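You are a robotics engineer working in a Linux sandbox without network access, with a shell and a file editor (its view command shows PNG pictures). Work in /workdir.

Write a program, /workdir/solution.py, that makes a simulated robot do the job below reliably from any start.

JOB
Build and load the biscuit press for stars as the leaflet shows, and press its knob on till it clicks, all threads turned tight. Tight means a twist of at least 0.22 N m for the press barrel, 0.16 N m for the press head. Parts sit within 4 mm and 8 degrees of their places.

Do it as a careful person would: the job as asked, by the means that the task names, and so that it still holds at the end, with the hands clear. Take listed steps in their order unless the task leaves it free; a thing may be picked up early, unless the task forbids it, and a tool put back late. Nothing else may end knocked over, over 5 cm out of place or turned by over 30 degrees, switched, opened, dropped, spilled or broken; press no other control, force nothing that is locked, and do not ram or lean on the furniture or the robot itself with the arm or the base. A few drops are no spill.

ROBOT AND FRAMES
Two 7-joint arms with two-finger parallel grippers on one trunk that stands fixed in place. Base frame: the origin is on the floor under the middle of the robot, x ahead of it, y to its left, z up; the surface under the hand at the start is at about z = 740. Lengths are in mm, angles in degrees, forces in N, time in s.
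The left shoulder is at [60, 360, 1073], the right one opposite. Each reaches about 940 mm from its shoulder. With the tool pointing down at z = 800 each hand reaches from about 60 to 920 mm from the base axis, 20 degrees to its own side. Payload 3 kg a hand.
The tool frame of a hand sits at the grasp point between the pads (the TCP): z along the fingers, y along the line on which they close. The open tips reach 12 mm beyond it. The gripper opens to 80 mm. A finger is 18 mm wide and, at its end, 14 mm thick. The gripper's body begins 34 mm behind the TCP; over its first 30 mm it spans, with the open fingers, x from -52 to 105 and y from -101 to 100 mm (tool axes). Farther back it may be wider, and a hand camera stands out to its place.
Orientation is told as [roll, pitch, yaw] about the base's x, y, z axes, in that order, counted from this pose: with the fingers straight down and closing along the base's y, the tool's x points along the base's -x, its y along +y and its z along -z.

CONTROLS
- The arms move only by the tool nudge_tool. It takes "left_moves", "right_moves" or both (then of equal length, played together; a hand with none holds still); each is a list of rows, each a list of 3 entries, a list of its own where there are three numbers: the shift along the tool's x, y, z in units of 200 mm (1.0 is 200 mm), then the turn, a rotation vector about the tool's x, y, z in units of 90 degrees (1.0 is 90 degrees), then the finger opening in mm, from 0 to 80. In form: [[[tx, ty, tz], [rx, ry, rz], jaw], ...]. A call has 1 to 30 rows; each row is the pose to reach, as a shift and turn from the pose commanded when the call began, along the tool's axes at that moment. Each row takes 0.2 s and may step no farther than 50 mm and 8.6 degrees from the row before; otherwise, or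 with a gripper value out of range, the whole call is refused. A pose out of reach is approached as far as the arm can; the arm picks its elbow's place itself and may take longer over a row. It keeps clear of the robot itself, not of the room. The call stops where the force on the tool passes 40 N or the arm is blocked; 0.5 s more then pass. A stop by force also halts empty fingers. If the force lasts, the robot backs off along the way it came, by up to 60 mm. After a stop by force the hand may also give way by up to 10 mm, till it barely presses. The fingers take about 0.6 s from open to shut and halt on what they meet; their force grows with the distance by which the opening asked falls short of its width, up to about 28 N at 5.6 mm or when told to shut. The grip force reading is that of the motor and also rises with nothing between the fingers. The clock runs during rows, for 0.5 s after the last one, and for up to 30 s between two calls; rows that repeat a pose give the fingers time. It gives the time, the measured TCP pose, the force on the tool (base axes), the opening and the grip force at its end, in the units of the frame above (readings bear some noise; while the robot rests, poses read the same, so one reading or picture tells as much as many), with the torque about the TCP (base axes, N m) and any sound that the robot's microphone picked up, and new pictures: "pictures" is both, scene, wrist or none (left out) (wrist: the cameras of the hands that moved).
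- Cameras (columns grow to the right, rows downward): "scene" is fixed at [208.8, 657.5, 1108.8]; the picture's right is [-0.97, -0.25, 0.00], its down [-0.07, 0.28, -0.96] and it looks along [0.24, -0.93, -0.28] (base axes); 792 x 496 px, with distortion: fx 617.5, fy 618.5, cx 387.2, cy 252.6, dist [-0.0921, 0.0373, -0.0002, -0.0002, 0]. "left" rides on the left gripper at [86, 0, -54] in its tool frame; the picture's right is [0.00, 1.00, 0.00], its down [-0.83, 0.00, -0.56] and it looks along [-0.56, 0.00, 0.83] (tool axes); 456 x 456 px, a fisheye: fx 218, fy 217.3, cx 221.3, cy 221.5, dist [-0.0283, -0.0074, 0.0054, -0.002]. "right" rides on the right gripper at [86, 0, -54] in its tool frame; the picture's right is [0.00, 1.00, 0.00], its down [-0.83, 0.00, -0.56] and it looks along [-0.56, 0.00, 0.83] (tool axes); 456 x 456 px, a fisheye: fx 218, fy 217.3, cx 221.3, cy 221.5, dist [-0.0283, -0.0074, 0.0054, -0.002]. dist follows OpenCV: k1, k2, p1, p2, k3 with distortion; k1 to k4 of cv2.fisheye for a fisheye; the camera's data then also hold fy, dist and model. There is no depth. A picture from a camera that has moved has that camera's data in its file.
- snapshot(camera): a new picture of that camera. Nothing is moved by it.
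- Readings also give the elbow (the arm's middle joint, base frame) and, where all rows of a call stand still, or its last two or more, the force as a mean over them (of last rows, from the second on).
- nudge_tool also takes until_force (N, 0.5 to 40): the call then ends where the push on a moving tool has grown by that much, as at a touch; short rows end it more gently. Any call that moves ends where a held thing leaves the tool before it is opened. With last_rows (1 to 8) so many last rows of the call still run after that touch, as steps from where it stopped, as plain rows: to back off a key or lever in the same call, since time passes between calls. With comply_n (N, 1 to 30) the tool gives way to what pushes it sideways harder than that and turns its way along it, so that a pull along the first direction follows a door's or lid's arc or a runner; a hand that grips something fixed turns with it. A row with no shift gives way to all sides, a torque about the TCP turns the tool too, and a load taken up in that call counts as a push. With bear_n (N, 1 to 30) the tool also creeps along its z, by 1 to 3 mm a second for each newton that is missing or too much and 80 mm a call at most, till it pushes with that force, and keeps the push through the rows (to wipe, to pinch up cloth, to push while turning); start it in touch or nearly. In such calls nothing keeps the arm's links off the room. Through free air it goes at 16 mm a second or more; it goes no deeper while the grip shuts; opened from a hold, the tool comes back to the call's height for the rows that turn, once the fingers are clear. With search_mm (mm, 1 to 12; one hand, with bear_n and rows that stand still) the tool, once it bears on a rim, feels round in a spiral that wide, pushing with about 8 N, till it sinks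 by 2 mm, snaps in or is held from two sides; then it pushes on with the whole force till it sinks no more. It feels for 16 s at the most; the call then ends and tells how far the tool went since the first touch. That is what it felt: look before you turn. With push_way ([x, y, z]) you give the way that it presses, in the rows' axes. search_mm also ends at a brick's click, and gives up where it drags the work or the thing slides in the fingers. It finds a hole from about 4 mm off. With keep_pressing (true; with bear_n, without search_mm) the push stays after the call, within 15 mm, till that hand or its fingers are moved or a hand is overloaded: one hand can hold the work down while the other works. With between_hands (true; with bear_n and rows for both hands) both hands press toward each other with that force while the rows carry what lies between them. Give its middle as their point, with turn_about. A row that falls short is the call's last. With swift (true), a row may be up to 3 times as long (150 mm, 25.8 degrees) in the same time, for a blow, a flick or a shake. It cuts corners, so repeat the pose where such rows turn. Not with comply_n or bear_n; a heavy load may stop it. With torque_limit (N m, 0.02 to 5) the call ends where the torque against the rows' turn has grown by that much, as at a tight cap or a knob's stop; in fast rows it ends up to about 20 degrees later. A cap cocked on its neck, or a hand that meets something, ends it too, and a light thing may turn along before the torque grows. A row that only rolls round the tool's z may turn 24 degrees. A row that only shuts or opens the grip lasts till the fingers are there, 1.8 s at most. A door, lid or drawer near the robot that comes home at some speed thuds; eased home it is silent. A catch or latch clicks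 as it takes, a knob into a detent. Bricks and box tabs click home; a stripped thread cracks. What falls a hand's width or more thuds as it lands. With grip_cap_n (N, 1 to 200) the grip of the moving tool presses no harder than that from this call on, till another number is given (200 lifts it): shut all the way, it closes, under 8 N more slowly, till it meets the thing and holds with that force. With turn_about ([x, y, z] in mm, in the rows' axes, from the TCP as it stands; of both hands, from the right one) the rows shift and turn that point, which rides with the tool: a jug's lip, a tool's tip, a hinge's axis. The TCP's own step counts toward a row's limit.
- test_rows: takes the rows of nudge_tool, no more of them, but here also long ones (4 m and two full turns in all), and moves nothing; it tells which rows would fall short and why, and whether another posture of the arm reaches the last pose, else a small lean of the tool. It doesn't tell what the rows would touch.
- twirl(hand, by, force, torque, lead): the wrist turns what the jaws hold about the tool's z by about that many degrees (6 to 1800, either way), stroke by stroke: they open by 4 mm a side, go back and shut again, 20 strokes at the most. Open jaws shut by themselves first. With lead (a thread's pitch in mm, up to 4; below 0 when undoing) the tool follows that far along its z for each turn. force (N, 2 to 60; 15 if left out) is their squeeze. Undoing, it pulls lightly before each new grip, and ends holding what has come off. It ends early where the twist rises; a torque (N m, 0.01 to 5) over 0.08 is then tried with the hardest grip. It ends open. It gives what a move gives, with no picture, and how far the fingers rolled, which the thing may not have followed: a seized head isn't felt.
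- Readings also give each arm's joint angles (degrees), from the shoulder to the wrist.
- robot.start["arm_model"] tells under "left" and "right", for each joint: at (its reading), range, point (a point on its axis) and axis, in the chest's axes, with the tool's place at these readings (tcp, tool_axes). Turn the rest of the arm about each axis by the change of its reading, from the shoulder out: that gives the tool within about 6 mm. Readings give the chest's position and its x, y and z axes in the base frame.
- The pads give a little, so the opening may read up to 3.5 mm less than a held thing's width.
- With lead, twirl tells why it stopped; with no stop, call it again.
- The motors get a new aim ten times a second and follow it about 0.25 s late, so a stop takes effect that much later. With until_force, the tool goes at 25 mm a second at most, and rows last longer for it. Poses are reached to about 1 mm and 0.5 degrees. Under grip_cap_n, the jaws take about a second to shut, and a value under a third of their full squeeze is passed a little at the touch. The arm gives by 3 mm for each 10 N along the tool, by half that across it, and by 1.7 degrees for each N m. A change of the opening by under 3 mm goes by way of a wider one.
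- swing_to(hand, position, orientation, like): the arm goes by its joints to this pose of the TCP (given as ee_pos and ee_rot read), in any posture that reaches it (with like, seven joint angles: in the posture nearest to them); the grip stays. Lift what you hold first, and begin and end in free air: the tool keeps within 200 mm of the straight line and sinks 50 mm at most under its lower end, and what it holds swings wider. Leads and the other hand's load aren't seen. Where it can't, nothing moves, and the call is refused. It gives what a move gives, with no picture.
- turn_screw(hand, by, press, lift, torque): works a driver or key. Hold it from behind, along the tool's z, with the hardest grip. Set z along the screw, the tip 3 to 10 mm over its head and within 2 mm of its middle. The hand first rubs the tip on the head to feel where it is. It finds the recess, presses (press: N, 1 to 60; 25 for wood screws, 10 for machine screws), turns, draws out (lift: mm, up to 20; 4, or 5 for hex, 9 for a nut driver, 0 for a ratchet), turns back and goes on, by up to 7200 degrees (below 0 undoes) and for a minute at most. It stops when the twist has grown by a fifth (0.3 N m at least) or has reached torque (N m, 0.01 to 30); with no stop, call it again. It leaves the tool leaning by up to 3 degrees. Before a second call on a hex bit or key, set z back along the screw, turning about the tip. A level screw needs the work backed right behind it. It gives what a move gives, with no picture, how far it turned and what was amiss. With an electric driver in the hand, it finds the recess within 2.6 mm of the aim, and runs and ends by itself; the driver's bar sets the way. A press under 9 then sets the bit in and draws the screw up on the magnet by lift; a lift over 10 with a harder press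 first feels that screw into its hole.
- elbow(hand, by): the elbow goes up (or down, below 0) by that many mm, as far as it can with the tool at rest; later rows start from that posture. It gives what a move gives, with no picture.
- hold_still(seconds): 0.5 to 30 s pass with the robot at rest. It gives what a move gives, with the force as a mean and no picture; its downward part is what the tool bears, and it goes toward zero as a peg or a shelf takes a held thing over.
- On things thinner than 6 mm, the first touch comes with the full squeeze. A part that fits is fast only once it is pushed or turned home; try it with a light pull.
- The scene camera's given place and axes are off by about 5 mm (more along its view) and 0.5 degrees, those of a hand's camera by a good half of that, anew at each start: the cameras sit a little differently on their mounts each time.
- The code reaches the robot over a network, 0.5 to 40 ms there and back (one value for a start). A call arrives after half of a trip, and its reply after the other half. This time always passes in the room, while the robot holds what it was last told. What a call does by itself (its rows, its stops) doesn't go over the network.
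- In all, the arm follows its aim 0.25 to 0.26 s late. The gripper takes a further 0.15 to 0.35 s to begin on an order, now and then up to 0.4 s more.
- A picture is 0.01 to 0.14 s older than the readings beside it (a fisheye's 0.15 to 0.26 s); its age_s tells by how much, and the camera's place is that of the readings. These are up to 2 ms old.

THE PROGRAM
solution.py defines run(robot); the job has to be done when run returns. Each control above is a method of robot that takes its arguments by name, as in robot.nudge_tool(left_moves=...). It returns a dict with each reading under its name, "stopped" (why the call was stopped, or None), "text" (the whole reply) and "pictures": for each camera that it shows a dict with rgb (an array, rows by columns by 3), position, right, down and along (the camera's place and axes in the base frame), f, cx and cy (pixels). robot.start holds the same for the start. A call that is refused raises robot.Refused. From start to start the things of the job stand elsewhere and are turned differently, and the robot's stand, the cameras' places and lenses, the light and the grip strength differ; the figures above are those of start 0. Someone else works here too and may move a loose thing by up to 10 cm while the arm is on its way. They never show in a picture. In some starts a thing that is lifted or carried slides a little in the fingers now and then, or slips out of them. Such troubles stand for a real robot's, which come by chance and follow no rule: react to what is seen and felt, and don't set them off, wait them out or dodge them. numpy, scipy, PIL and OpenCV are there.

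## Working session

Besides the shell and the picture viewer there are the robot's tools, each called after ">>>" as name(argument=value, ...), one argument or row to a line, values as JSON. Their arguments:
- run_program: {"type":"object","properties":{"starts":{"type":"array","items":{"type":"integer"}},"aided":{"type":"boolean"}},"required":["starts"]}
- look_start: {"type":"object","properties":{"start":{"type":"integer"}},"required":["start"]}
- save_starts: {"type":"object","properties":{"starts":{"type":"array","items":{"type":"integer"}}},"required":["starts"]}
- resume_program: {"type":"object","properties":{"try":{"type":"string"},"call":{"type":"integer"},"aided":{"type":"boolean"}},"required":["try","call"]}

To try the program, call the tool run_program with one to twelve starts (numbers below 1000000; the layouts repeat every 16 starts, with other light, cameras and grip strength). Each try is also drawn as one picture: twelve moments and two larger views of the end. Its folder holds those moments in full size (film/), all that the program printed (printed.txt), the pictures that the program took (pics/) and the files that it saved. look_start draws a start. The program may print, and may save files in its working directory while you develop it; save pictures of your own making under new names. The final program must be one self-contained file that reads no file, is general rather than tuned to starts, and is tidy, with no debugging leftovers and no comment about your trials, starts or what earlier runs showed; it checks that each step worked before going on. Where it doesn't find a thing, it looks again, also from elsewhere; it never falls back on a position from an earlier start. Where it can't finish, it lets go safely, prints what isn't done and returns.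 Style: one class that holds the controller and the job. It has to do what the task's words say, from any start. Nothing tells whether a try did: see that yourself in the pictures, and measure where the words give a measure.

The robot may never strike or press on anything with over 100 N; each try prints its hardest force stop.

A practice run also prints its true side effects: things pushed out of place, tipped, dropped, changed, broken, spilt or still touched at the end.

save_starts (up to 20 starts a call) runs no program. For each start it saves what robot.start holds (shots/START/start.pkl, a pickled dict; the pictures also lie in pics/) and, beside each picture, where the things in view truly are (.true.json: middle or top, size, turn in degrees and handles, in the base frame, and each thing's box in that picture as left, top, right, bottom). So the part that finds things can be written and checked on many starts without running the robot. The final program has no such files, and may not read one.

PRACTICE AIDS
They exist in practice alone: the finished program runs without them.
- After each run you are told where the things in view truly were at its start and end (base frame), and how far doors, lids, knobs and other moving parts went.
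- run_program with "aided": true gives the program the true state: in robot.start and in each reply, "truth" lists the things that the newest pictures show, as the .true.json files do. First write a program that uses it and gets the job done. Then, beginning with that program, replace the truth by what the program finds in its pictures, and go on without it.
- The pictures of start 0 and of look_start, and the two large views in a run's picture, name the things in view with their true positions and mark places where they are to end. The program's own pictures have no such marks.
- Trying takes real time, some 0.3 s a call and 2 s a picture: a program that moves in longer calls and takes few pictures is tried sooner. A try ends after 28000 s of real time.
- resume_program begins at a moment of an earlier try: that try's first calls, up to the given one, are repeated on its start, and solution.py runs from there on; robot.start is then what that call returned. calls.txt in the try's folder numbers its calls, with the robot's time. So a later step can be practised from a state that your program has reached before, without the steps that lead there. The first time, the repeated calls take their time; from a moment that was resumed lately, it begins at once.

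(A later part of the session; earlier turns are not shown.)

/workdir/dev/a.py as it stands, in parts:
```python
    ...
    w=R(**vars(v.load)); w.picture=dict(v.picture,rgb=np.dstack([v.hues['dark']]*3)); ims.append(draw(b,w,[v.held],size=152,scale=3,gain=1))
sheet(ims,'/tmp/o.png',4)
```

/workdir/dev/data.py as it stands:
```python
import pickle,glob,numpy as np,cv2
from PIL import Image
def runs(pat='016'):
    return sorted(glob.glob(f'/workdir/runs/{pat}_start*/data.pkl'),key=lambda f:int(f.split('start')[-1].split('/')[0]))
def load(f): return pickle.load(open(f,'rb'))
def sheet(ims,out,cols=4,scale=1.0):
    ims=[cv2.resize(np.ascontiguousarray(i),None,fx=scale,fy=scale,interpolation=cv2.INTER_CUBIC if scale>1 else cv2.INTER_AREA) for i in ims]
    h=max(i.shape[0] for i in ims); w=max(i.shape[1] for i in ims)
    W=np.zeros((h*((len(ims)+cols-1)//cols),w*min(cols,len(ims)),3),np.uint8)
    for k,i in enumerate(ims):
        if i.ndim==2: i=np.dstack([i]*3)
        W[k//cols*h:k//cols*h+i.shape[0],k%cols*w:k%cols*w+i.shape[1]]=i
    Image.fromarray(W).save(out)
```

View /workdir/runs/050_start423/film.png

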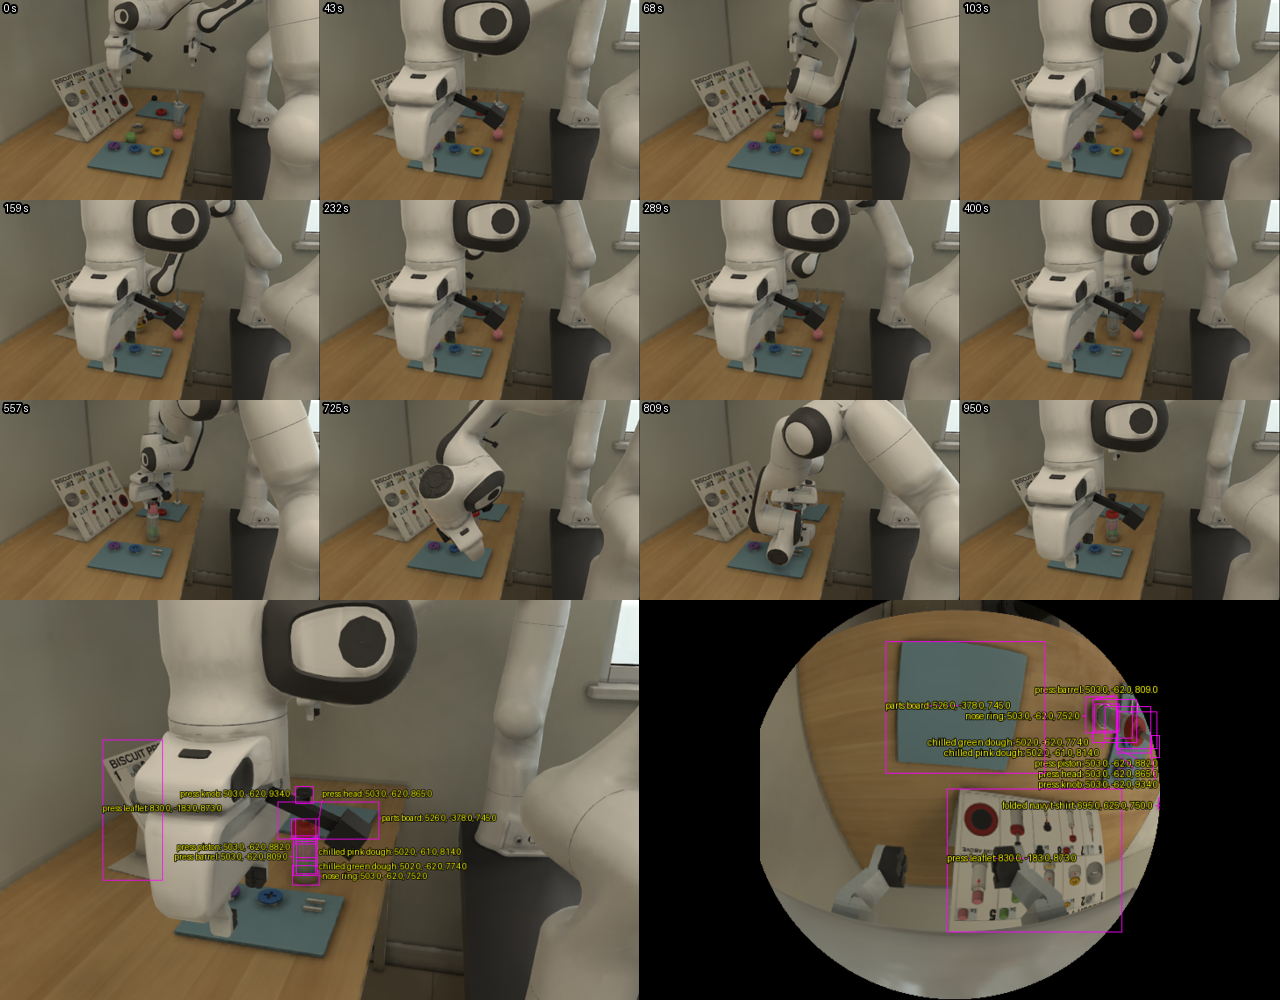

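```bash
cd /workdir/dev; cat > p3.py <<'E'
"""p3.py run: for each start, the disc in the ring and the last close view of the press"""
import sys,glob,json,numpy as np,cv2
from PIL import Image
from data import sheet
ims=[]
for d in sorted(glob.glob('/workdir/runs/%s_start*'%sys.argv[1])):
    fs=[f for f in sorted(glob.glob(d+'/pics/*.png')) if 'scene' not in f]
    load=lambda f:np.array(Image.open(f).convert('RGB'))
    best=(0,None,None)
    for f in fs[20:50]:
        im=load(f).astype(np.float32); L=np.log(im+4)
        m=((L[...,1]-L[...,2]>0.95)&(im[...,0]>50)).astype(np.uint8); m[200:]=0; m[:,:150]=0; m[:,300:]=0
        if m.sum()>best[0]: best=(m.sum(),f,np.argwhere(m).mean(0))
    im=load(best[1]); y,x=best[2]
    a=cv2.warpAffine(im,np.array([[1.5,0,114-1.5*x],[0,1.5,114-1.5*y]]),(228,228))
    b=cv2.resize(load(fs[-1])[20:300,88:368],(228,228))
    o=np.clip(np.hstack([a,b])*1.3,0,255).astype(np.uint8).copy(); cv2.putText(o,d.split('start')[1],(4,16),0,0.6,(255,255,255),2); ims.append(o)
sheet(ims,'/tmp/o.png',3)
E
python3 p3.py 050; cat ../src/10_geo.py | head -80; grep -n '#' ../solution.py | cut -c1-130
```

```text
    # ------------------------------------------------------------ geometry

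    @staticmethod
    def unit(v):
        return v / np.maximum(np.linalg.norm(v, axis=-1, keepdims=True), 1e-9)

    @staticmethod
    def turn(degrees):
        """The rotation matrix of a rotation vector."""
        return Rotation.from_rotvec(degrees, degrees=True).as_matrix()

    @staticmethod
    def angle(a, b):
        return np.degrees(np.arctan2(np.linalg.norm(np.cross(a, b), axis=-1), np.sum(a * b, -1)))

    def swing(self, a, b):
        """The shortest rotation vector that takes direction a to b."""
        return self.unit(np.cross(a, b) + 1e-7 * np.cross(a, [1, 2, 0])) * self.angle(a, b)

    def level(self, azimuth):
        return self.turn(np.multiply.outer(azimuth, UP))[..., 0]

    def aim(self, azimuth, tilt):
        """Tool axes with the fingers tilted towards an azimuth; the camera is on top if tilt > 0."""
        return self.turn((azimuth + 180) * UP) @ self.turn([0, tilt, 0]) @ TOOL_DOWN

    @staticmethod
    def length(name):
        return SHAPES[name].pieces[-1][2]

    def part(self, name, centre, axis=UP):
        return Record(name=name, centre=np.array(centre, float), axis=self.unit(np.array(axis, float)))

    def standing(self, name, place, foot):
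        return self.part(name, [place[0], place[1], foot + self.length(name) / 2])

    def moved(self, part, position, axes):
        """A part given in a frame, told in that frame's parent."""
        return self.part(part.name, position + axes @ part.centre, axes @ part.axis)

    def relative(self, part, position, axes):
        return self.moved(part, -axes.T @ position, axes.T)

    def along(self, part, height):
        """The point on a part's axis at a height over its foot."""
        return part.centre + part.axis * (height - self.length(part.name) / 2)

    def lowest(self, part):
        slant = np.hypot(*part.axis[:2])
        return min(self.along(part, end)[2] - (radius - edge) * slant - edge
                   for radius, bottom, top, edge in SHAPES[part.name].pieces for end in (bottom + edge, top - edge))

    def solids(self, part):
        frame = self.turn(self.swing(UP, part.axis))
        return [(self.along(part, (bottom + top) / 2), frame, np.array([radius, (top - bottom) / 2]), edge)
                for radius, bottom, top, edge in SHAPES[part.name].pieces]

    @staticmethod
    def box(low, high, frame=np.eye(3), origin=0.0):
        low, high = np.array(low, float), np.array(high, float)
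        return origin + frame @ (low + high) / 2, frame, np.abs(high - low) / 2, 0.0

    @staticmethod
    def placed(solids, position, axes):
        return [(position + axes @ centre, axes @ frame, size, edge) for centre, frame, size, edge in solids]

    @staticmethod
    def distance(solids, points):
        """The signed distance of each point from the nearest solid."""
        nearest = np.full(points.shape[:-1], 1e4)
        for centre, frame, size, edge in solids:
            q = np.abs((points - centre) @ frame)
            if len(size) == 2:
                q = np.stack([np.hypot(q[..., 0], q[..., 1]), q[..., 2]], -1)
            q = q - size + edge
            nearest = np.minimum(nearest, np.linalg.norm(np.maximum(q, 0), axis=-1) + np.minimum(q.max(-1), 0) - edge)
        return nearest

24:# The views from which a camera's seat on its mount is learnt: where a part is in tool axes, swivel and tilt
29:# log(red / green) and log(green / blue): the table's wood counted from the hand's housing, the rest from the wood
35:# pieces: (radius, bottom, top, rounding); rims: (radius, height, the end it is seen from);
36:# tilts: how the part can come to rest; grips: (height over the foot, depth beyond the TCP), the best first;
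37:# slant: the best angle between the fingers and the part's axis
61:# The leaflet's order. Heights of a part's foot over the press's: where it is above all that it could meet,
62:# below which it has surely entered, where it comes to rest, and where it ends when screwed or pressed home.
72:# How a fallen part can be caught in the press's mouth: a height on the part, where on the press that is, and its tilts
91:        self.held = dict.fromkeys(HANDS)  # each hand's load, in tool axes
93:        self.awkward = {hand: [] for hand in HANDS}  # poses that an arm failed to get to
96:        self.doubted = []  # places where a last look failed to show a part
97:        self.base, self.added = 'ring', []  # the press's foot, and what has been put on it
99:        self.tried_on = self.clicked = False  # what has happened to the part that was picked up last
105:    # ------------------------------------------------------------ geometry
183:    # ------------------------------------------------------------ pictures
257:        marks = []  # azimuth, radius, height, the end it is on, rounding, piece
358:    # ------------------------------------------------------------ finding things
532:    # ------------------------------------------------------------ the arms' shape and reach
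632:    # ------------------------------------------------------------ moving
782:    # ------------------------------------------------------------ looking
945:    # ------------------------------------------------------------ planning grips
1048:    # ------------------------------------------------------------ handling
1246:    # ------------------------------------------------------------ screwing
1389:    # ------------------------------------------------------------ the job
```

View /tmp/o.png

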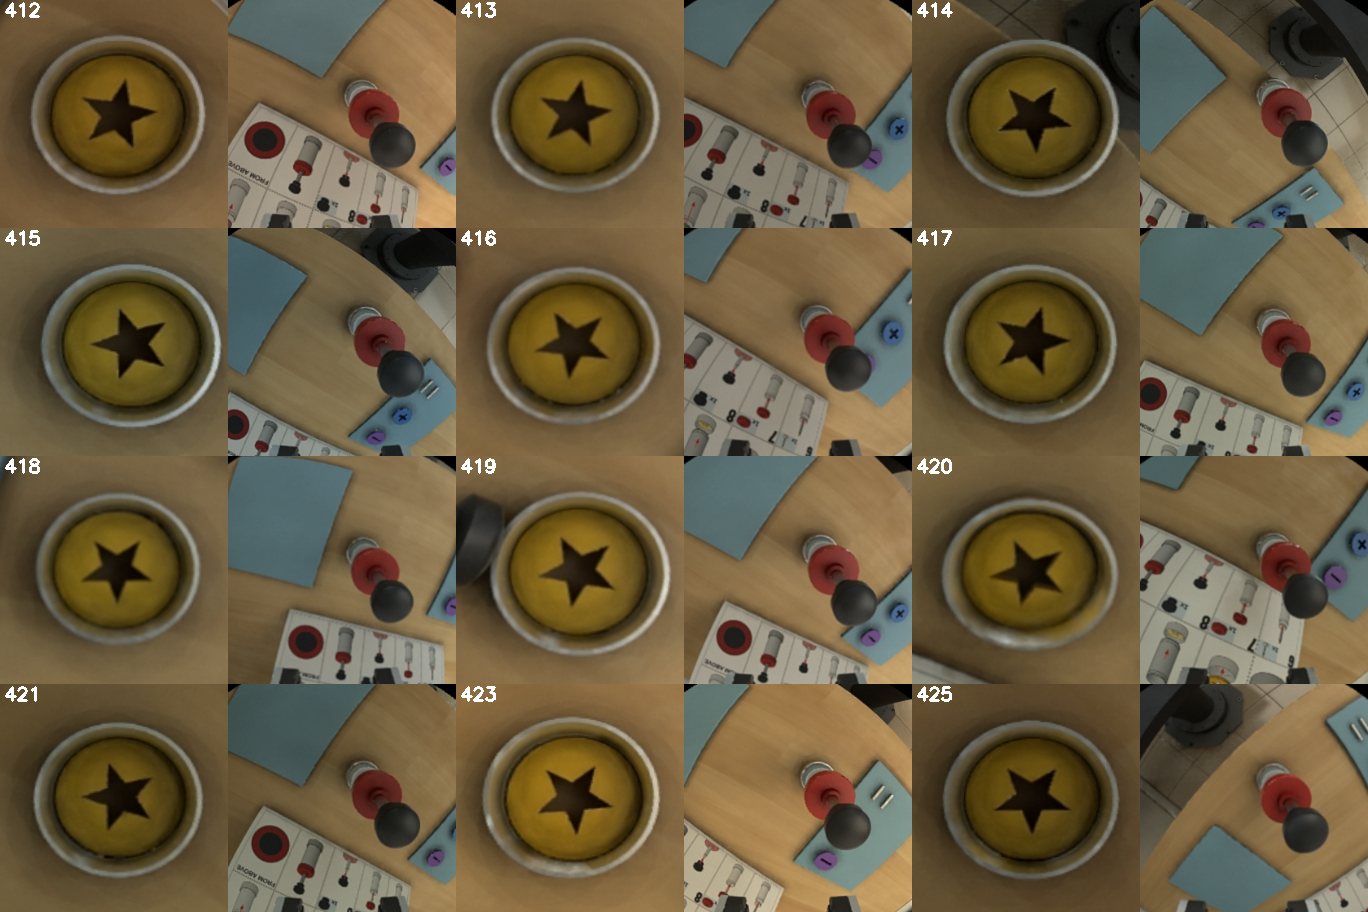

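>>> run_program(
  starts=[422,424,426,427,435,437,438,439,440,441,442,443],
)

```text
start 422: the program ran to its end; ended at 974 s after 526 calls; force stops 0; side effects: none; picture: runs/051_start422/film.png
truly, at the start (base frame, mm): nose ring middle [465.0, 79.0, 752.0], turned -71.0 degrees; star disc middle [445.0, 256.0, 761.0], turned 93.0 degrees; chilled green dough middle [397.0, 329.0, 770.0], turned -16.0 degrees; chilled pink dough middle [642.0, 110.0, 760.0], turned -53.0 degrees; press piston middle [627.0, -285.0, 798.0], turned 3.0 degrees; press barrel middle [459.0, -9.0, 795.0], turned 99.0 degrees; press head middle [585.0, -157.0, 763.0], turned -42.0 degrees; press knob middle [666.0, -220.0, 755.0], turned 159.0 degrees; parts board middle [530.0, -185.0, 745.0], turned -90.0 degrees; cross disc middle [535.0, 261.0, 761.0], turned 93.0 degrees; bar disc middle [625.0, 266.0, 761.0], turned 93.0 degrees; disc board middle [533.0, 303.0, 749.0], turned -87.0 degrees; press leaflet middle [825.0, 122.0, 873.0], turned -94.0 degrees
truly, at the end (base frame, mm): nose ring middle [460.0, 81.0, 752.0], turned -17.0 degrees; chilled green dough middle [461.0, 81.0, 774.0], turned -57.0 degrees; chilled pink dough middle [459.0, 82.0, 814.0], turned -65.0 degrees; press piston middle [460.0, 82.0, 882.0], turned 42.0 degrees; press barrel middle [460.0, 81.0, 809.0], turned 157.0 degrees; press head middle [460.0, 81.0, 865.0], turned -117.0 degrees; press knob middle [460.0, 82.0, 934.0], turned -162.0 degrees; parts board middle [530.0, -185.0, 745.0], turned -90.0 degrees; disc board middle [533.0, 303.0, 749.0], turned -87.0 degrees; cross disc middle [535.0, 261.0, 761.0], turned 93.0 degrees

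start 424: the program ran to its end; ended at 941 s after 529 calls; force stops 0; side effects: none; picture: runs/051_start424/film.png
truly, at the start (base frame, mm): nose ring middle [623.0, 4.0, 752.0], turned -109.0 degrees; star disc middle [540.0, 113.0, 761.0], turned 90.0 degrees; chilled green dough middle [717.0, 13.0, 760.0], turned -4.0 degrees; chilled pink dough middle [604.0, 208.0, 770.0], turned 131.0 degrees; press piston middle [483.0, -35.0, 788.0], turned 127.0 degrees; press barrel middle [674.0, -121.0, 795.0], turned 166.0 degrees; press head middle [530.0, -466.0, 759.0], turned 144.0 degrees; press knob middle [748.0, -190.0, 755.0], turned -48.0 degrees; cross disc middle [630.0, 113.0, 761.0], turned 90.0 degrees; disc board middle [630.0, 155.0, 749.0], turned -90.0 degrees; bar disc middle [720.0, 113.0, 761.0], turned 90.0 degrees; parts board middle [625.0, -338.0, 745.0], turned -91.0 degrees
truly, at the end (base frame, mm): nose ring middle [621.0, 6.0, 752.0], turned -34.0 degrees; chilled green dough middle [622.0, 7.0, 774.0], turned -74.0 degrees; chilled pink dough middle [620.0, 6.0, 814.0], turned 120.0 degrees; press piston middle [621.0, 6.0, 882.0], turned 118.0 degrees; press barrel middle [621.0, 6.0, 809.0], turned -114.0 degrees; press head middle [621.0, 6.0, 865.0], turned 65.0 degrees; press knob middle [621.0, 6.0, 934.0], turned -48.0 degrees; parts board middle [625.0, -338.0, 745.0], turned -91.0 degrees

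start 426: the program ran to its end; ended at 1043 s after 566 calls; force stops 0; side effects: none; picture: runs/051_start426/film.png
truly, at the start (base frame, mm): nose ring middle [704.0, -101.0, 752.0], turned 98.0 degrees; star disc middle [493.0, 99.0, 761.0], turned 93.0 degrees; chilled green dough middle [479.0, 217.0, 770.0], turned -161.0 degrees; chilled pink dough middle [665.0, 285.0, 760.0], turned 128.0 degrees; press piston middle [424.0, -197.0, 788.0], turned -142.0 degrees; press barrel middle [620.0, -108.0, 795.0], turned -105.0 degrees; press head middle [529.0, -445.0, 763.0], turned 17.0 degrees; press knob middle [555.0, -244.0, 765.0], turned -152.0 degrees; cross disc middle [583.0, 104.0, 761.0], turned 93.0 degrees; disc board middle [580.0, 146.0, 749.0], turned -87.0 degrees; bar disc middle [673.0, 109.0, 761.0], turned 93.0 degrees; parts board middle [560.0, -340.0, 745.0], turned -95.0 degrees; press leaflet middle [869.0, -69.0, 873.0], turned -88.0 degrees
truly, at the end (base frame, mm): nose ring middle [705.0, -105.0, 752.0], turned -171.0 degrees; star disc middle [705.0, -106.0, 751.0], turned 144.0 degrees; chilled green dough middle [706.0, -105.0, 774.0], turned 166.0 degrees; chilled pink dough middle [706.0, -104.0, 814.0], turned 167.0 degrees; press piston middle [706.0, -105.0, 882.0], turned -124.0 degrees; press barrel middle [705.0, -105.0, 809.0], turned 52.0 degrees; press head middle [705.0, -105.0, 865.0], turned 128.0 degrees; press knob middle [706.0, -105.0, 934.0], turned -102.0 degrees; parts board middle [560.0, -340.0, 745.0], turned -95.0 degrees
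Trying again: the barrel slipped out of the fingers

start 427: the program ran to its end; ended at 995 s after 563 calls; force stops 0; side effects: none; picture: runs/051_start427/film.png
truly, at the start (base frame, mm): nose ring middle [625.0, 45.0, 752.0], turned 113.0 degrees; star disc middle [540.0, 163.0, 761.0], turned 90.0 degrees; chilled green dough middle [768.0, 69.0, 760.0], turned -109.0 degrees; chilled pink dough middle [470.0, 178.0, 765.0], turned 64.0 degrees; press piston middle [510.0, -152.0, 788.0], turned 174.0 degrees; press barrel middle [779.0, -353.0, 795.0], turned -135.0 degrees; press head middle [697.0, -226.0, 763.0], turned -166.0 degrees; press knob middle [476.0, -363.0, 755.0], turned -24.0 degrees; parts board middle [630.0, -285.0, 745.0], turned -90.0 degrees; cross disc middle [630.0, 163.0, 761.0], turned 90.0 degrees; disc board middle [630.0, 205.0, 749.0], turned -90.0 degrees; bar disc middle [720.0, 163.0, 761.0], turned 90.0 degrees; press leaflet middle [913.0, 31.0, 873.0], turned -90.0 degrees
truly, at the end (base frame, mm): nose ring middle [620.0, 44.0, 752.0], turned -176.0 degrees; chilled green dough middle [619.0, 43.0, 774.0], turned -121.0 degrees; chilled pink dough middle [620.0, 43.0, 814.0], turned 95.0 degrees; press piston middle [620.0, 43.0, 882.0], turned -146.0 degrees; press barrel middle [620.0, 44.0, 809.0], turned -30.0 degrees; press head middle [620.0, 44.0, 865.0], turned -157.0 degrees; press knob middle [620.0, 43.0, 934.0], turned 46.0 degrees; parts board middle [630.0, -285.0, 745.0], turned -90.0 degrees
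Trying again: the barrel slipped out of the fingers

start 435: the program ran to its end; ended at 1071 s after 565 calls; force stops 0; side effects: none; picture: runs/051_start435/film.png
truly, at the start (base frame, mm): nose ring middle [578.0, -29.0, 752.0], turned -163.0 degrees; star disc middle [391.0, 208.0, 761.0], turned 89.0 degrees; chilled green dough middle [536.0, 94.0, 760.0], turned 37.0 degrees; chilled pink dough middle [564.0, 390.0, 760.0], turned 98.0 degrees; press piston middle [417.0, -109.0, 788.0], turned 29.0 degrees; press barrel middle [598.0, -275.0, 805.0], turned 11.0 degrees; press head middle [449.0, -222.0, 763.0], turned 142.0 degrees; press knob middle [587.0, -76.0, 761.0], turned -167.0 degrees; press leaflet middle [767.0, 112.0, 873.0], turned -83.0 degrees; bar disc middle [571.0, 204.0, 761.0], turned 89.0 degrees; cross disc middle [481.0, 206.0, 761.0], turned 89.0 degrees; parts board middle [488.0, -238.0, 745.0], turned -87.0 degrees; disc board middle [481.0, 248.0, 749.0], turned -91.0 degrees
truly, at the end (base frame, mm): nose ring middle [602.0, 25.0, 752.0], turned -89.0 degrees; chilled green dough middle [602.0, 25.0, 774.0], turned -17.0 degrees; chilled pink dough middle [602.0, 24.0, 814.0], turned -4.0 degrees; press piston middle [601.0, 25.0, 882.0], turned 27.0 degrees; press barrel middle [602.0, 25.0, 809.0], turned 98.0 degrees; press head middle [602.0, 25.0, 865.0], turned 96.0 degrees; press knob middle [601.0, 25.0, 934.0], turned 163.0 degrees; parts board middle [488.0, -238.0, 745.0], turned -87.0 degrees; disc board middle [481.0, 248.0, 749.0], turned -91.0 degrees; cross disc middle [481.0, 206.0, 761.0], turned 89.0 degrees
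Trying again: no hand can get at the knob

start 437: the program ran to its end; ended at 1144 s after 608 calls; force stops 0; side effects: none; picture: runs/051_start437/film.png
truly, at the start (base frame, mm): nose ring middle [628.0, 6.0, 752.0], turned 22.0 degrees; star disc middle [490.0, 263.0, 761.0], turned 90.0 degrees; chilled green dough middle [697.0, 127.0, 760.0], turned -55.0 degrees; chilled pink dough middle [493.0, 423.0, 760.0], turned -14.0 degrees; press piston middle [720.0, -63.0, 788.0], turned -122.0 degrees; press barrel middle [581.0, -123.0, 805.0], turned -85.0 degrees; press head middle [625.0, -304.0, 761.0], turned 173.0 degrees; press knob middle [515.0, 31.0, 755.0], turned -174.0 degrees; parts board middle [580.0, -185.0, 745.0], turned -90.0 degrees; bar disc middle [670.0, 263.0, 761.0], turned 90.0 degrees; cross disc middle [580.0, 263.0, 761.0], turned 90.0 degrees; disc board middle [580.0, 305.0, 749.0], turned -90.0 degrees; press leaflet middle [871.0, 82.0, 873.0], turned -91.0 degrees
truly, at the end (base frame, mm): nose ring middle [625.0, 6.0, 752.0], turned 96.0 degrees; chilled green dough middle [626.0, 7.0, 774.0], turned -89.0 degrees; chilled pink dough middle [625.0, 7.0, 814.0], turned -125.0 degrees; press piston middle [625.0, 7.0, 882.0], turned -103.0 degrees; press barrel middle [625.0, 6.0, 809.0], turned -6.0 degrees; press head middle [625.0, 6.0, 865.0], turned 10.0 degrees; press knob middle [625.0, 7.0, 934.0], turned -163.0 degrees; parts board middle [588.0, -184.0, 745.0], turned -88.0 degrees; disc board middle [580.0, 305.0, 749.0], turned -90.0 degrees; cross disc middle [580.0, 263.0, 761.0], turned 90.0 degrees

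start 438: the program ran to its end; ended at 1054 s after 580 calls; force stops 0; side effects: none; picture: runs/051_start438/film.png
truly, at the start (base frame, mm): nose ring middle [465.0, 79.0, 752.0], turned -71.0 degrees; star disc middle [445.0, 256.0, 761.0], turned 93.0 degrees; chilled green dough middle [397.0, 329.0, 770.0], turned -16.0 degrees; chilled pink dough middle [642.0, 110.0, 760.0], turned -53.0 degrees; press piston middle [627.0, -285.0, 798.0], turned 3.0 degrees; press barrel middle [459.0, -9.0, 795.0], turned 99.0 degrees; press head middle [585.0, -157.0, 763.0], turned -42.0 degrees; press knob middle [666.0, -220.0, 755.0], turned 159.0 degrees; bar disc middle [625.0, 266.0, 761.0], turned 93.0 degrees; cross disc middle [535.0, 261.0, 761.0], turned 93.0 degrees; disc board middle [533.0, 303.0, 749.0], turned -87.0 degrees; parts board middle [530.0, -185.0, 745.0], turned -90.0 degrees; press leaflet middle [825.0, 122.0, 873.0], turned -94.0 degrees
truly, at the end (base frame, mm): nose ring middle [464.0, 79.0, 752.0], turned -13.0 degrees; chilled green dough middle [464.0, 79.0, 774.0], turned -38.0 degrees; chilled pink dough middle [464.0, 80.0, 814.0], turned -53.0 degrees; press piston middle [464.0, 80.0, 882.0], turned 42.0 degrees; press barrel middle [464.0, 79.0, 809.0], turned 162.0 degrees; press head middle [464.0, 79.0, 865.0], turned -101.0 degrees; press knob middle [464.0, 80.0, 934.0], turned -150.0 degrees; parts board middle [530.0, -185.0, 745.0], turned -90.0 degrees; disc board middle [533.0, 303.0, 749.0], turned -87.0 degrees; cross disc middle [535.0, 261.0, 761.0], turned 93.0 degrees
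Trying again: the pink dough slipped out of the fingers
Trying again: the pink dough slipped out of the fingers

start 439: the program ran to its end; ended at 910 s after 484 calls; force stops 0; side effects: none; picture: runs/051_start439/film.png
truly, at the start (base frame, mm): nose ring middle [590.0, -121.0, 752.0], turned -134.0 degrees; star disc middle [453.0, 60.0, 761.0], turned 90.0 degrees; chilled green dough middle [588.0, -15.0, 760.0], turned -137.0 degrees; chilled pink dough middle [396.0, -89.0, 760.0], turned 141.0 degrees; press piston middle [467.0, -479.0, 798.0], turned -116.0 degrees; press barrel middle [415.0, -230.0, 795.0], turned 51.0 degrees; press head middle [523.0, -316.0, 763.0], turned -65.0 degrees; press knob middle [615.0, -516.0, 756.0], turned -21.0 degrees; cross disc middle [543.0, 60.0, 761.0], turned 90.0 degrees; bar disc middle [633.0, 60.0, 761.0], turned 90.0 degrees; disc board middle [543.0, 102.0, 749.0], turned -90.0 degrees; parts board middle [526.0, -378.0, 745.0], turned -96.0 degrees; press leaflet middle [830.0, -183.0, 873.0], turned -99.0 degrees
truly, at the end (base frame, mm): nose ring middle [591.0, -121.0, 752.0], turned -49.0 degrees; star disc middle [591.0, -121.0, 751.0], turned 165.0 degrees; chilled green dough middle [590.0, -122.0, 774.0], turned -168.0 degrees; chilled pink dough middle [590.0, -122.0, 814.0], turned 121.0 degrees; press piston middle [591.0, -121.0, 882.0], turned -77.0 degrees; press barrel middle [591.0, -121.0, 809.0], turned 131.0 degrees; press head middle [591.0, -121.0, 865.0], turned -14.0 degrees; press knob middle [591.0, -121.0, 934.0], turned 129.0 degrees; parts board middle [526.0, -378.0, 745.0], turned -96.0 degrees; press leaflet middle [830.0, -183.0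, 873.0], turned -99.0 degrees; folded navy t-shirt middle [695.0, 625.0, 750.0], turned -91.0 degrees

start 440: the program ran to its end; ended at 939 s after 524 calls; force stops 0; side effects: none; picture: runs/051_start440/film.png
truly, at the start (base frame, mm): nose ring middle [623.0, 4.0, 752.0], turned -109.0 degrees; star disc middle [540.0, 113.0, 761.0], turned 90.0 degrees; chilled green dough middle [717.0, 13.0, 760.0], turned -4.0 degrees; chilled pink dough middle [604.0, 208.0, 770.0], turned 131.0 degrees; press piston middle [483.0, -35.0, 788.0], turned 127.0 degrees; press barrel middle [674.0, -121.0, 795.0], turned 166.0 degrees; press head middle [530.0, -466.0, 759.0], turned 144.0 degrees; press knob middle [748.0, -190.0, 755.0], turned -48.0 degrees; parts board middle [625.0, -338.0, 745.0], turned -91.0 degrees; cross disc middle [630.0, 113.0, 761.0], turned 90.0 degrees; disc board middle [630.0, 155.0, 749.0], turned -90.0 degrees; bar disc middle [720.0, 113.0, 761.0], turned 90.0 degrees
truly, at the end (base frame, mm): nose ring middle [622.0, 5.0, 752.0], turned -34.0 degrees; chilled green dough middle [621.0, 6.0, 774.0], turned -74.0 degrees; chilled pink dough middle [623.0, 5.0, 814.0], turned 121.0 degrees; press piston middle [622.0, 5.0, 882.0], turned 117.0 degrees; press barrel middle [622.0, 5.0, 809.0], turned -113.0 degrees; press head middle [622.0, 5.0, 865.0], turned 14.0 degrees; press knob middle [622.0, 5.0, 934.0], turned -48.0 degrees; parts board middle [625.0, -338.0, 745.0], turned -91.0 degrees

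start 441: the program ran to its end; ended at 1189 s after 638 calls; force stops 0; side effects: none; picture: runs/051_start441/film.png
truly, at the start (base frame, mm): nose ring middle [416.0, 9.0, 752.0], turned -3.0 degrees; star disc middle [440.0, 213.0, 761.0], turned 90.0 degrees; chilled green dough middle [355.0, 239.0, 760.0], turned 174.0 degrees; chilled pink dough middle [670.0, 94.0, 760.0], turned 7.0 degrees; press piston middle [578.0, 110.0, 788.0], turned -70.0 degrees; press barrel middle [544.0, -55.0, 765.0], turned 180.0 degrees; press head middle [597.0, -48.0, 753.0], turned 170.0 degrees; press knob middle [459.0, 113.0, 755.0], turned -1.0 degrees; parts board middle [524.0, -236.0, 745.0], turned -88.0 degrees; disc board middle [530.0, 255.0, 749.0], turned -90.0 degrees; cross disc middle [530.0, 213.0, 761.0], turned 90.0 degrees; bar disc middle [620.0, 213.0, 761.0], turned 90.0 degrees; press leaflet middle [830.0, -44.0, 873.0], turned -91.0 degrees
truly, at the end (base frame, mm): nose ring middle [408.0, 14.0, 752.0], turned 28.0 degrees; star disc middle [408.0, 14.0, 751.0], turned -118.0 degrees; chilled green dough middle [407.0, 15.0, 774.0], turned 105.0 degrees; chilled pink dough middle [408.0, 13.0, 814.0], turned 13.0 degrees; press piston middle [408.0, 13.0, 882.0], turned -78.0 degrees; press barrel middle [408.0, 14.0, 809.0], turned 103.0 degrees; press head middle [408.0, 14.0, 865.0], turned 122.0 degrees; press knob middle [408.0, 13.0, 934.0], turned -51.0 degrees; parts board middle [524.0, -236.0, 745.0], turned -88.0 degrees; disc board middle [530.0, 255.0, 749.0], turned -90.0 degrees; cross disc middle [530.0, 213.0, 761.0], turned 90.0 degrees
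Trying again: the star disc slipped out of the fingers
Trying again: the barrel slipped out of the fingers
Trying again: the green dough slipped out of the fingers

start 442: the program ran to its end; ended at 996 s after 556 calls; force stops 0; side effects: none; picture: runs/051_start442/film.png
truly, at the start (base frame, mm): nose ring middle [704.0, -101.0, 752.0], turned 98.0 degrees; star disc middle [493.0, 99.0, 761.0], turned 93.0 degrees; chilled green dough middle [479.0, 217.0, 770.0], turned -161.0 degrees; chilled pink dough middle [665.0, 285.0, 760.0], turned 128.0 degrees; press piston middle [424.0, -197.0, 788.0], turned -142.0 degrees; press barrel middle [620.0, -108.0, 795.0], turned -105.0 degrees; press head middle [529.0, -445.0, 763.0], turned 17.0 degrees; press knob middle [555.0, -244.0, 765.0], turned -152.0 degrees; cross disc middle [583.0, 104.0, 761.0], turned 93.0 degrees; disc board middle [580.0, 146.0, 749.0], turned -87.0 degrees; parts board middle [560.0, -340.0, 745.0], turned -95.0 degrees; bar disc middle [673.0, 109.0, 761.0], turned 93.0 degrees
truly, at the end (base frame, mm): nose ring middle [504.0, -38.0, 752.0], turned 76.0 degrees; star disc middle [503.0, -39.0, 751.0], turned 61.0 degrees; chilled green dough middle [503.0, -39.0, 774.0], turned 178.0 degrees; chilled pink dough middle [505.0, -37.0, 814.0], turned 173.0 degrees; press piston middle [503.0, -38.0, 882.0], turned -125.0 degrees; press barrel middle [504.0, -38.0, 809.0], turned -134.0 degrees; press head middle [504.0, -38.0, 865.0], turned 56.0 degrees; press knob middle [503.0, -38.0, 934.0], turned -122.0 degrees; parts board middle [560.0, -340.0, 745.0], turned -95.0 degrees
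Trying again: the fingers met something on the way to the body

start 443: the program ran to its end; ended at 943 s after 507 calls; force stops 0; side effects: none; picture: runs/051_start443/film.png
truly, at the start (base frame, mm): nose ring middle [625.0, 45.0, 752.0], turned 113.0 degrees; star disc middle [540.0, 163.0, 761.0], turned 90.0 degrees; chilled green dough middle [768.0, 69.0, 760.0], turned -109.0 degrees; chilled pink dough middle [470.0, 178.0, 765.0], turned 64.0 degrees; press piston middle [510.0, -152.0, 788.0], turned 174.0 degrees; press barrel middle [779.0, -353.0, 795.0], turned -135.0 degrees; press head middle [697.0, -226.0, 763.0], turned -166.0 degrees; press knob middle [476.0, -363.0, 755.0], turned -24.0 degrees; cross disc middle [630.0, 163.0, 761.0], turned 90.0 degrees; disc board middle [630.0, 205.0, 749.0], turned -90.0 degrees; bar disc middle [720.0, 163.0, 761.0], turned 90.0 degrees; parts board middle [630.0, -285.0, 745.0], turned -90.0 degrees; press leaflet middle [913.0, 31.0, 873.0], turned -90.0 degrees
truly, at the end (base frame, mm): nose ring middle [624.0, 48.0, 752.0], turned -177.0 degrees; chilled green dough middle [623.0, 50.0, 774.0], turned -109.0 degrees; chilled pink dough middle [623.0, 47.0, 814.0], turned 94.0 degrees; press piston middle [623.0, 49.0, 882.0], turned -157.0 degrees; press barrel middle [624.0, 48.0, 809.0], turned -30.0 degrees; press head middle [624.0, 48.0, 865.0], turned 13.0 degrees; press knob middle [623.0, 49.0, 934.0], turned 56.0 degrees; parts board middle [630.0, -285.0, 745.0], turned -90.0 degrees
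```

```bash
cd /workdir; cmp solution.py dev/final_050.py && echo same; wc -l solution.py; grep -n "open(\|imwrite\|truth\|pickle" solution.py; cd dev; python3 p3.py 051; ls -la /tmp/o.png
```

```text
same
1614 solution.py
-rw-r--r-- 1 agent agent 1502129 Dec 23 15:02 /tmp/o.png
```

View /tmp/o.png

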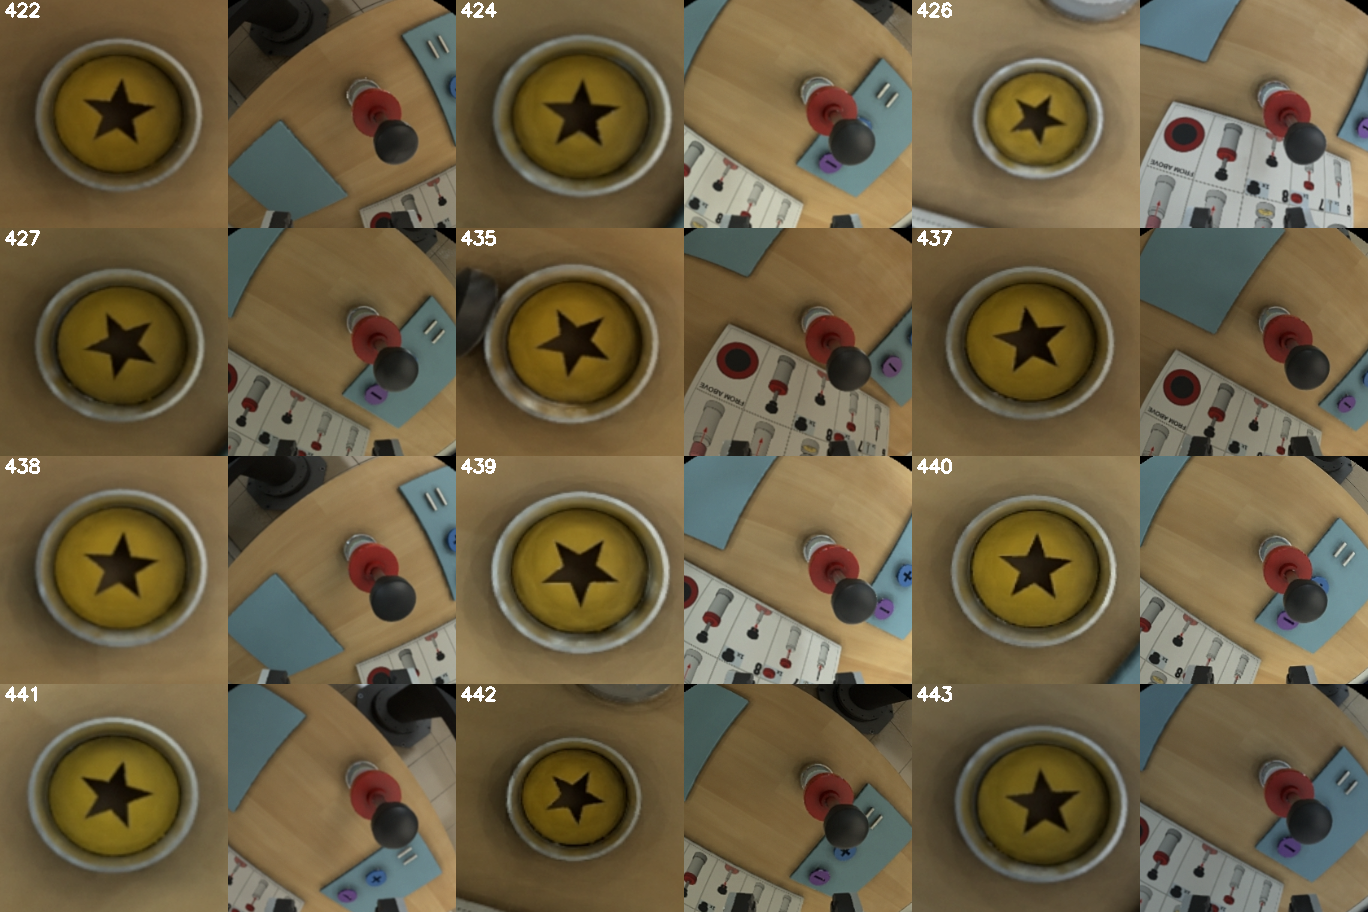

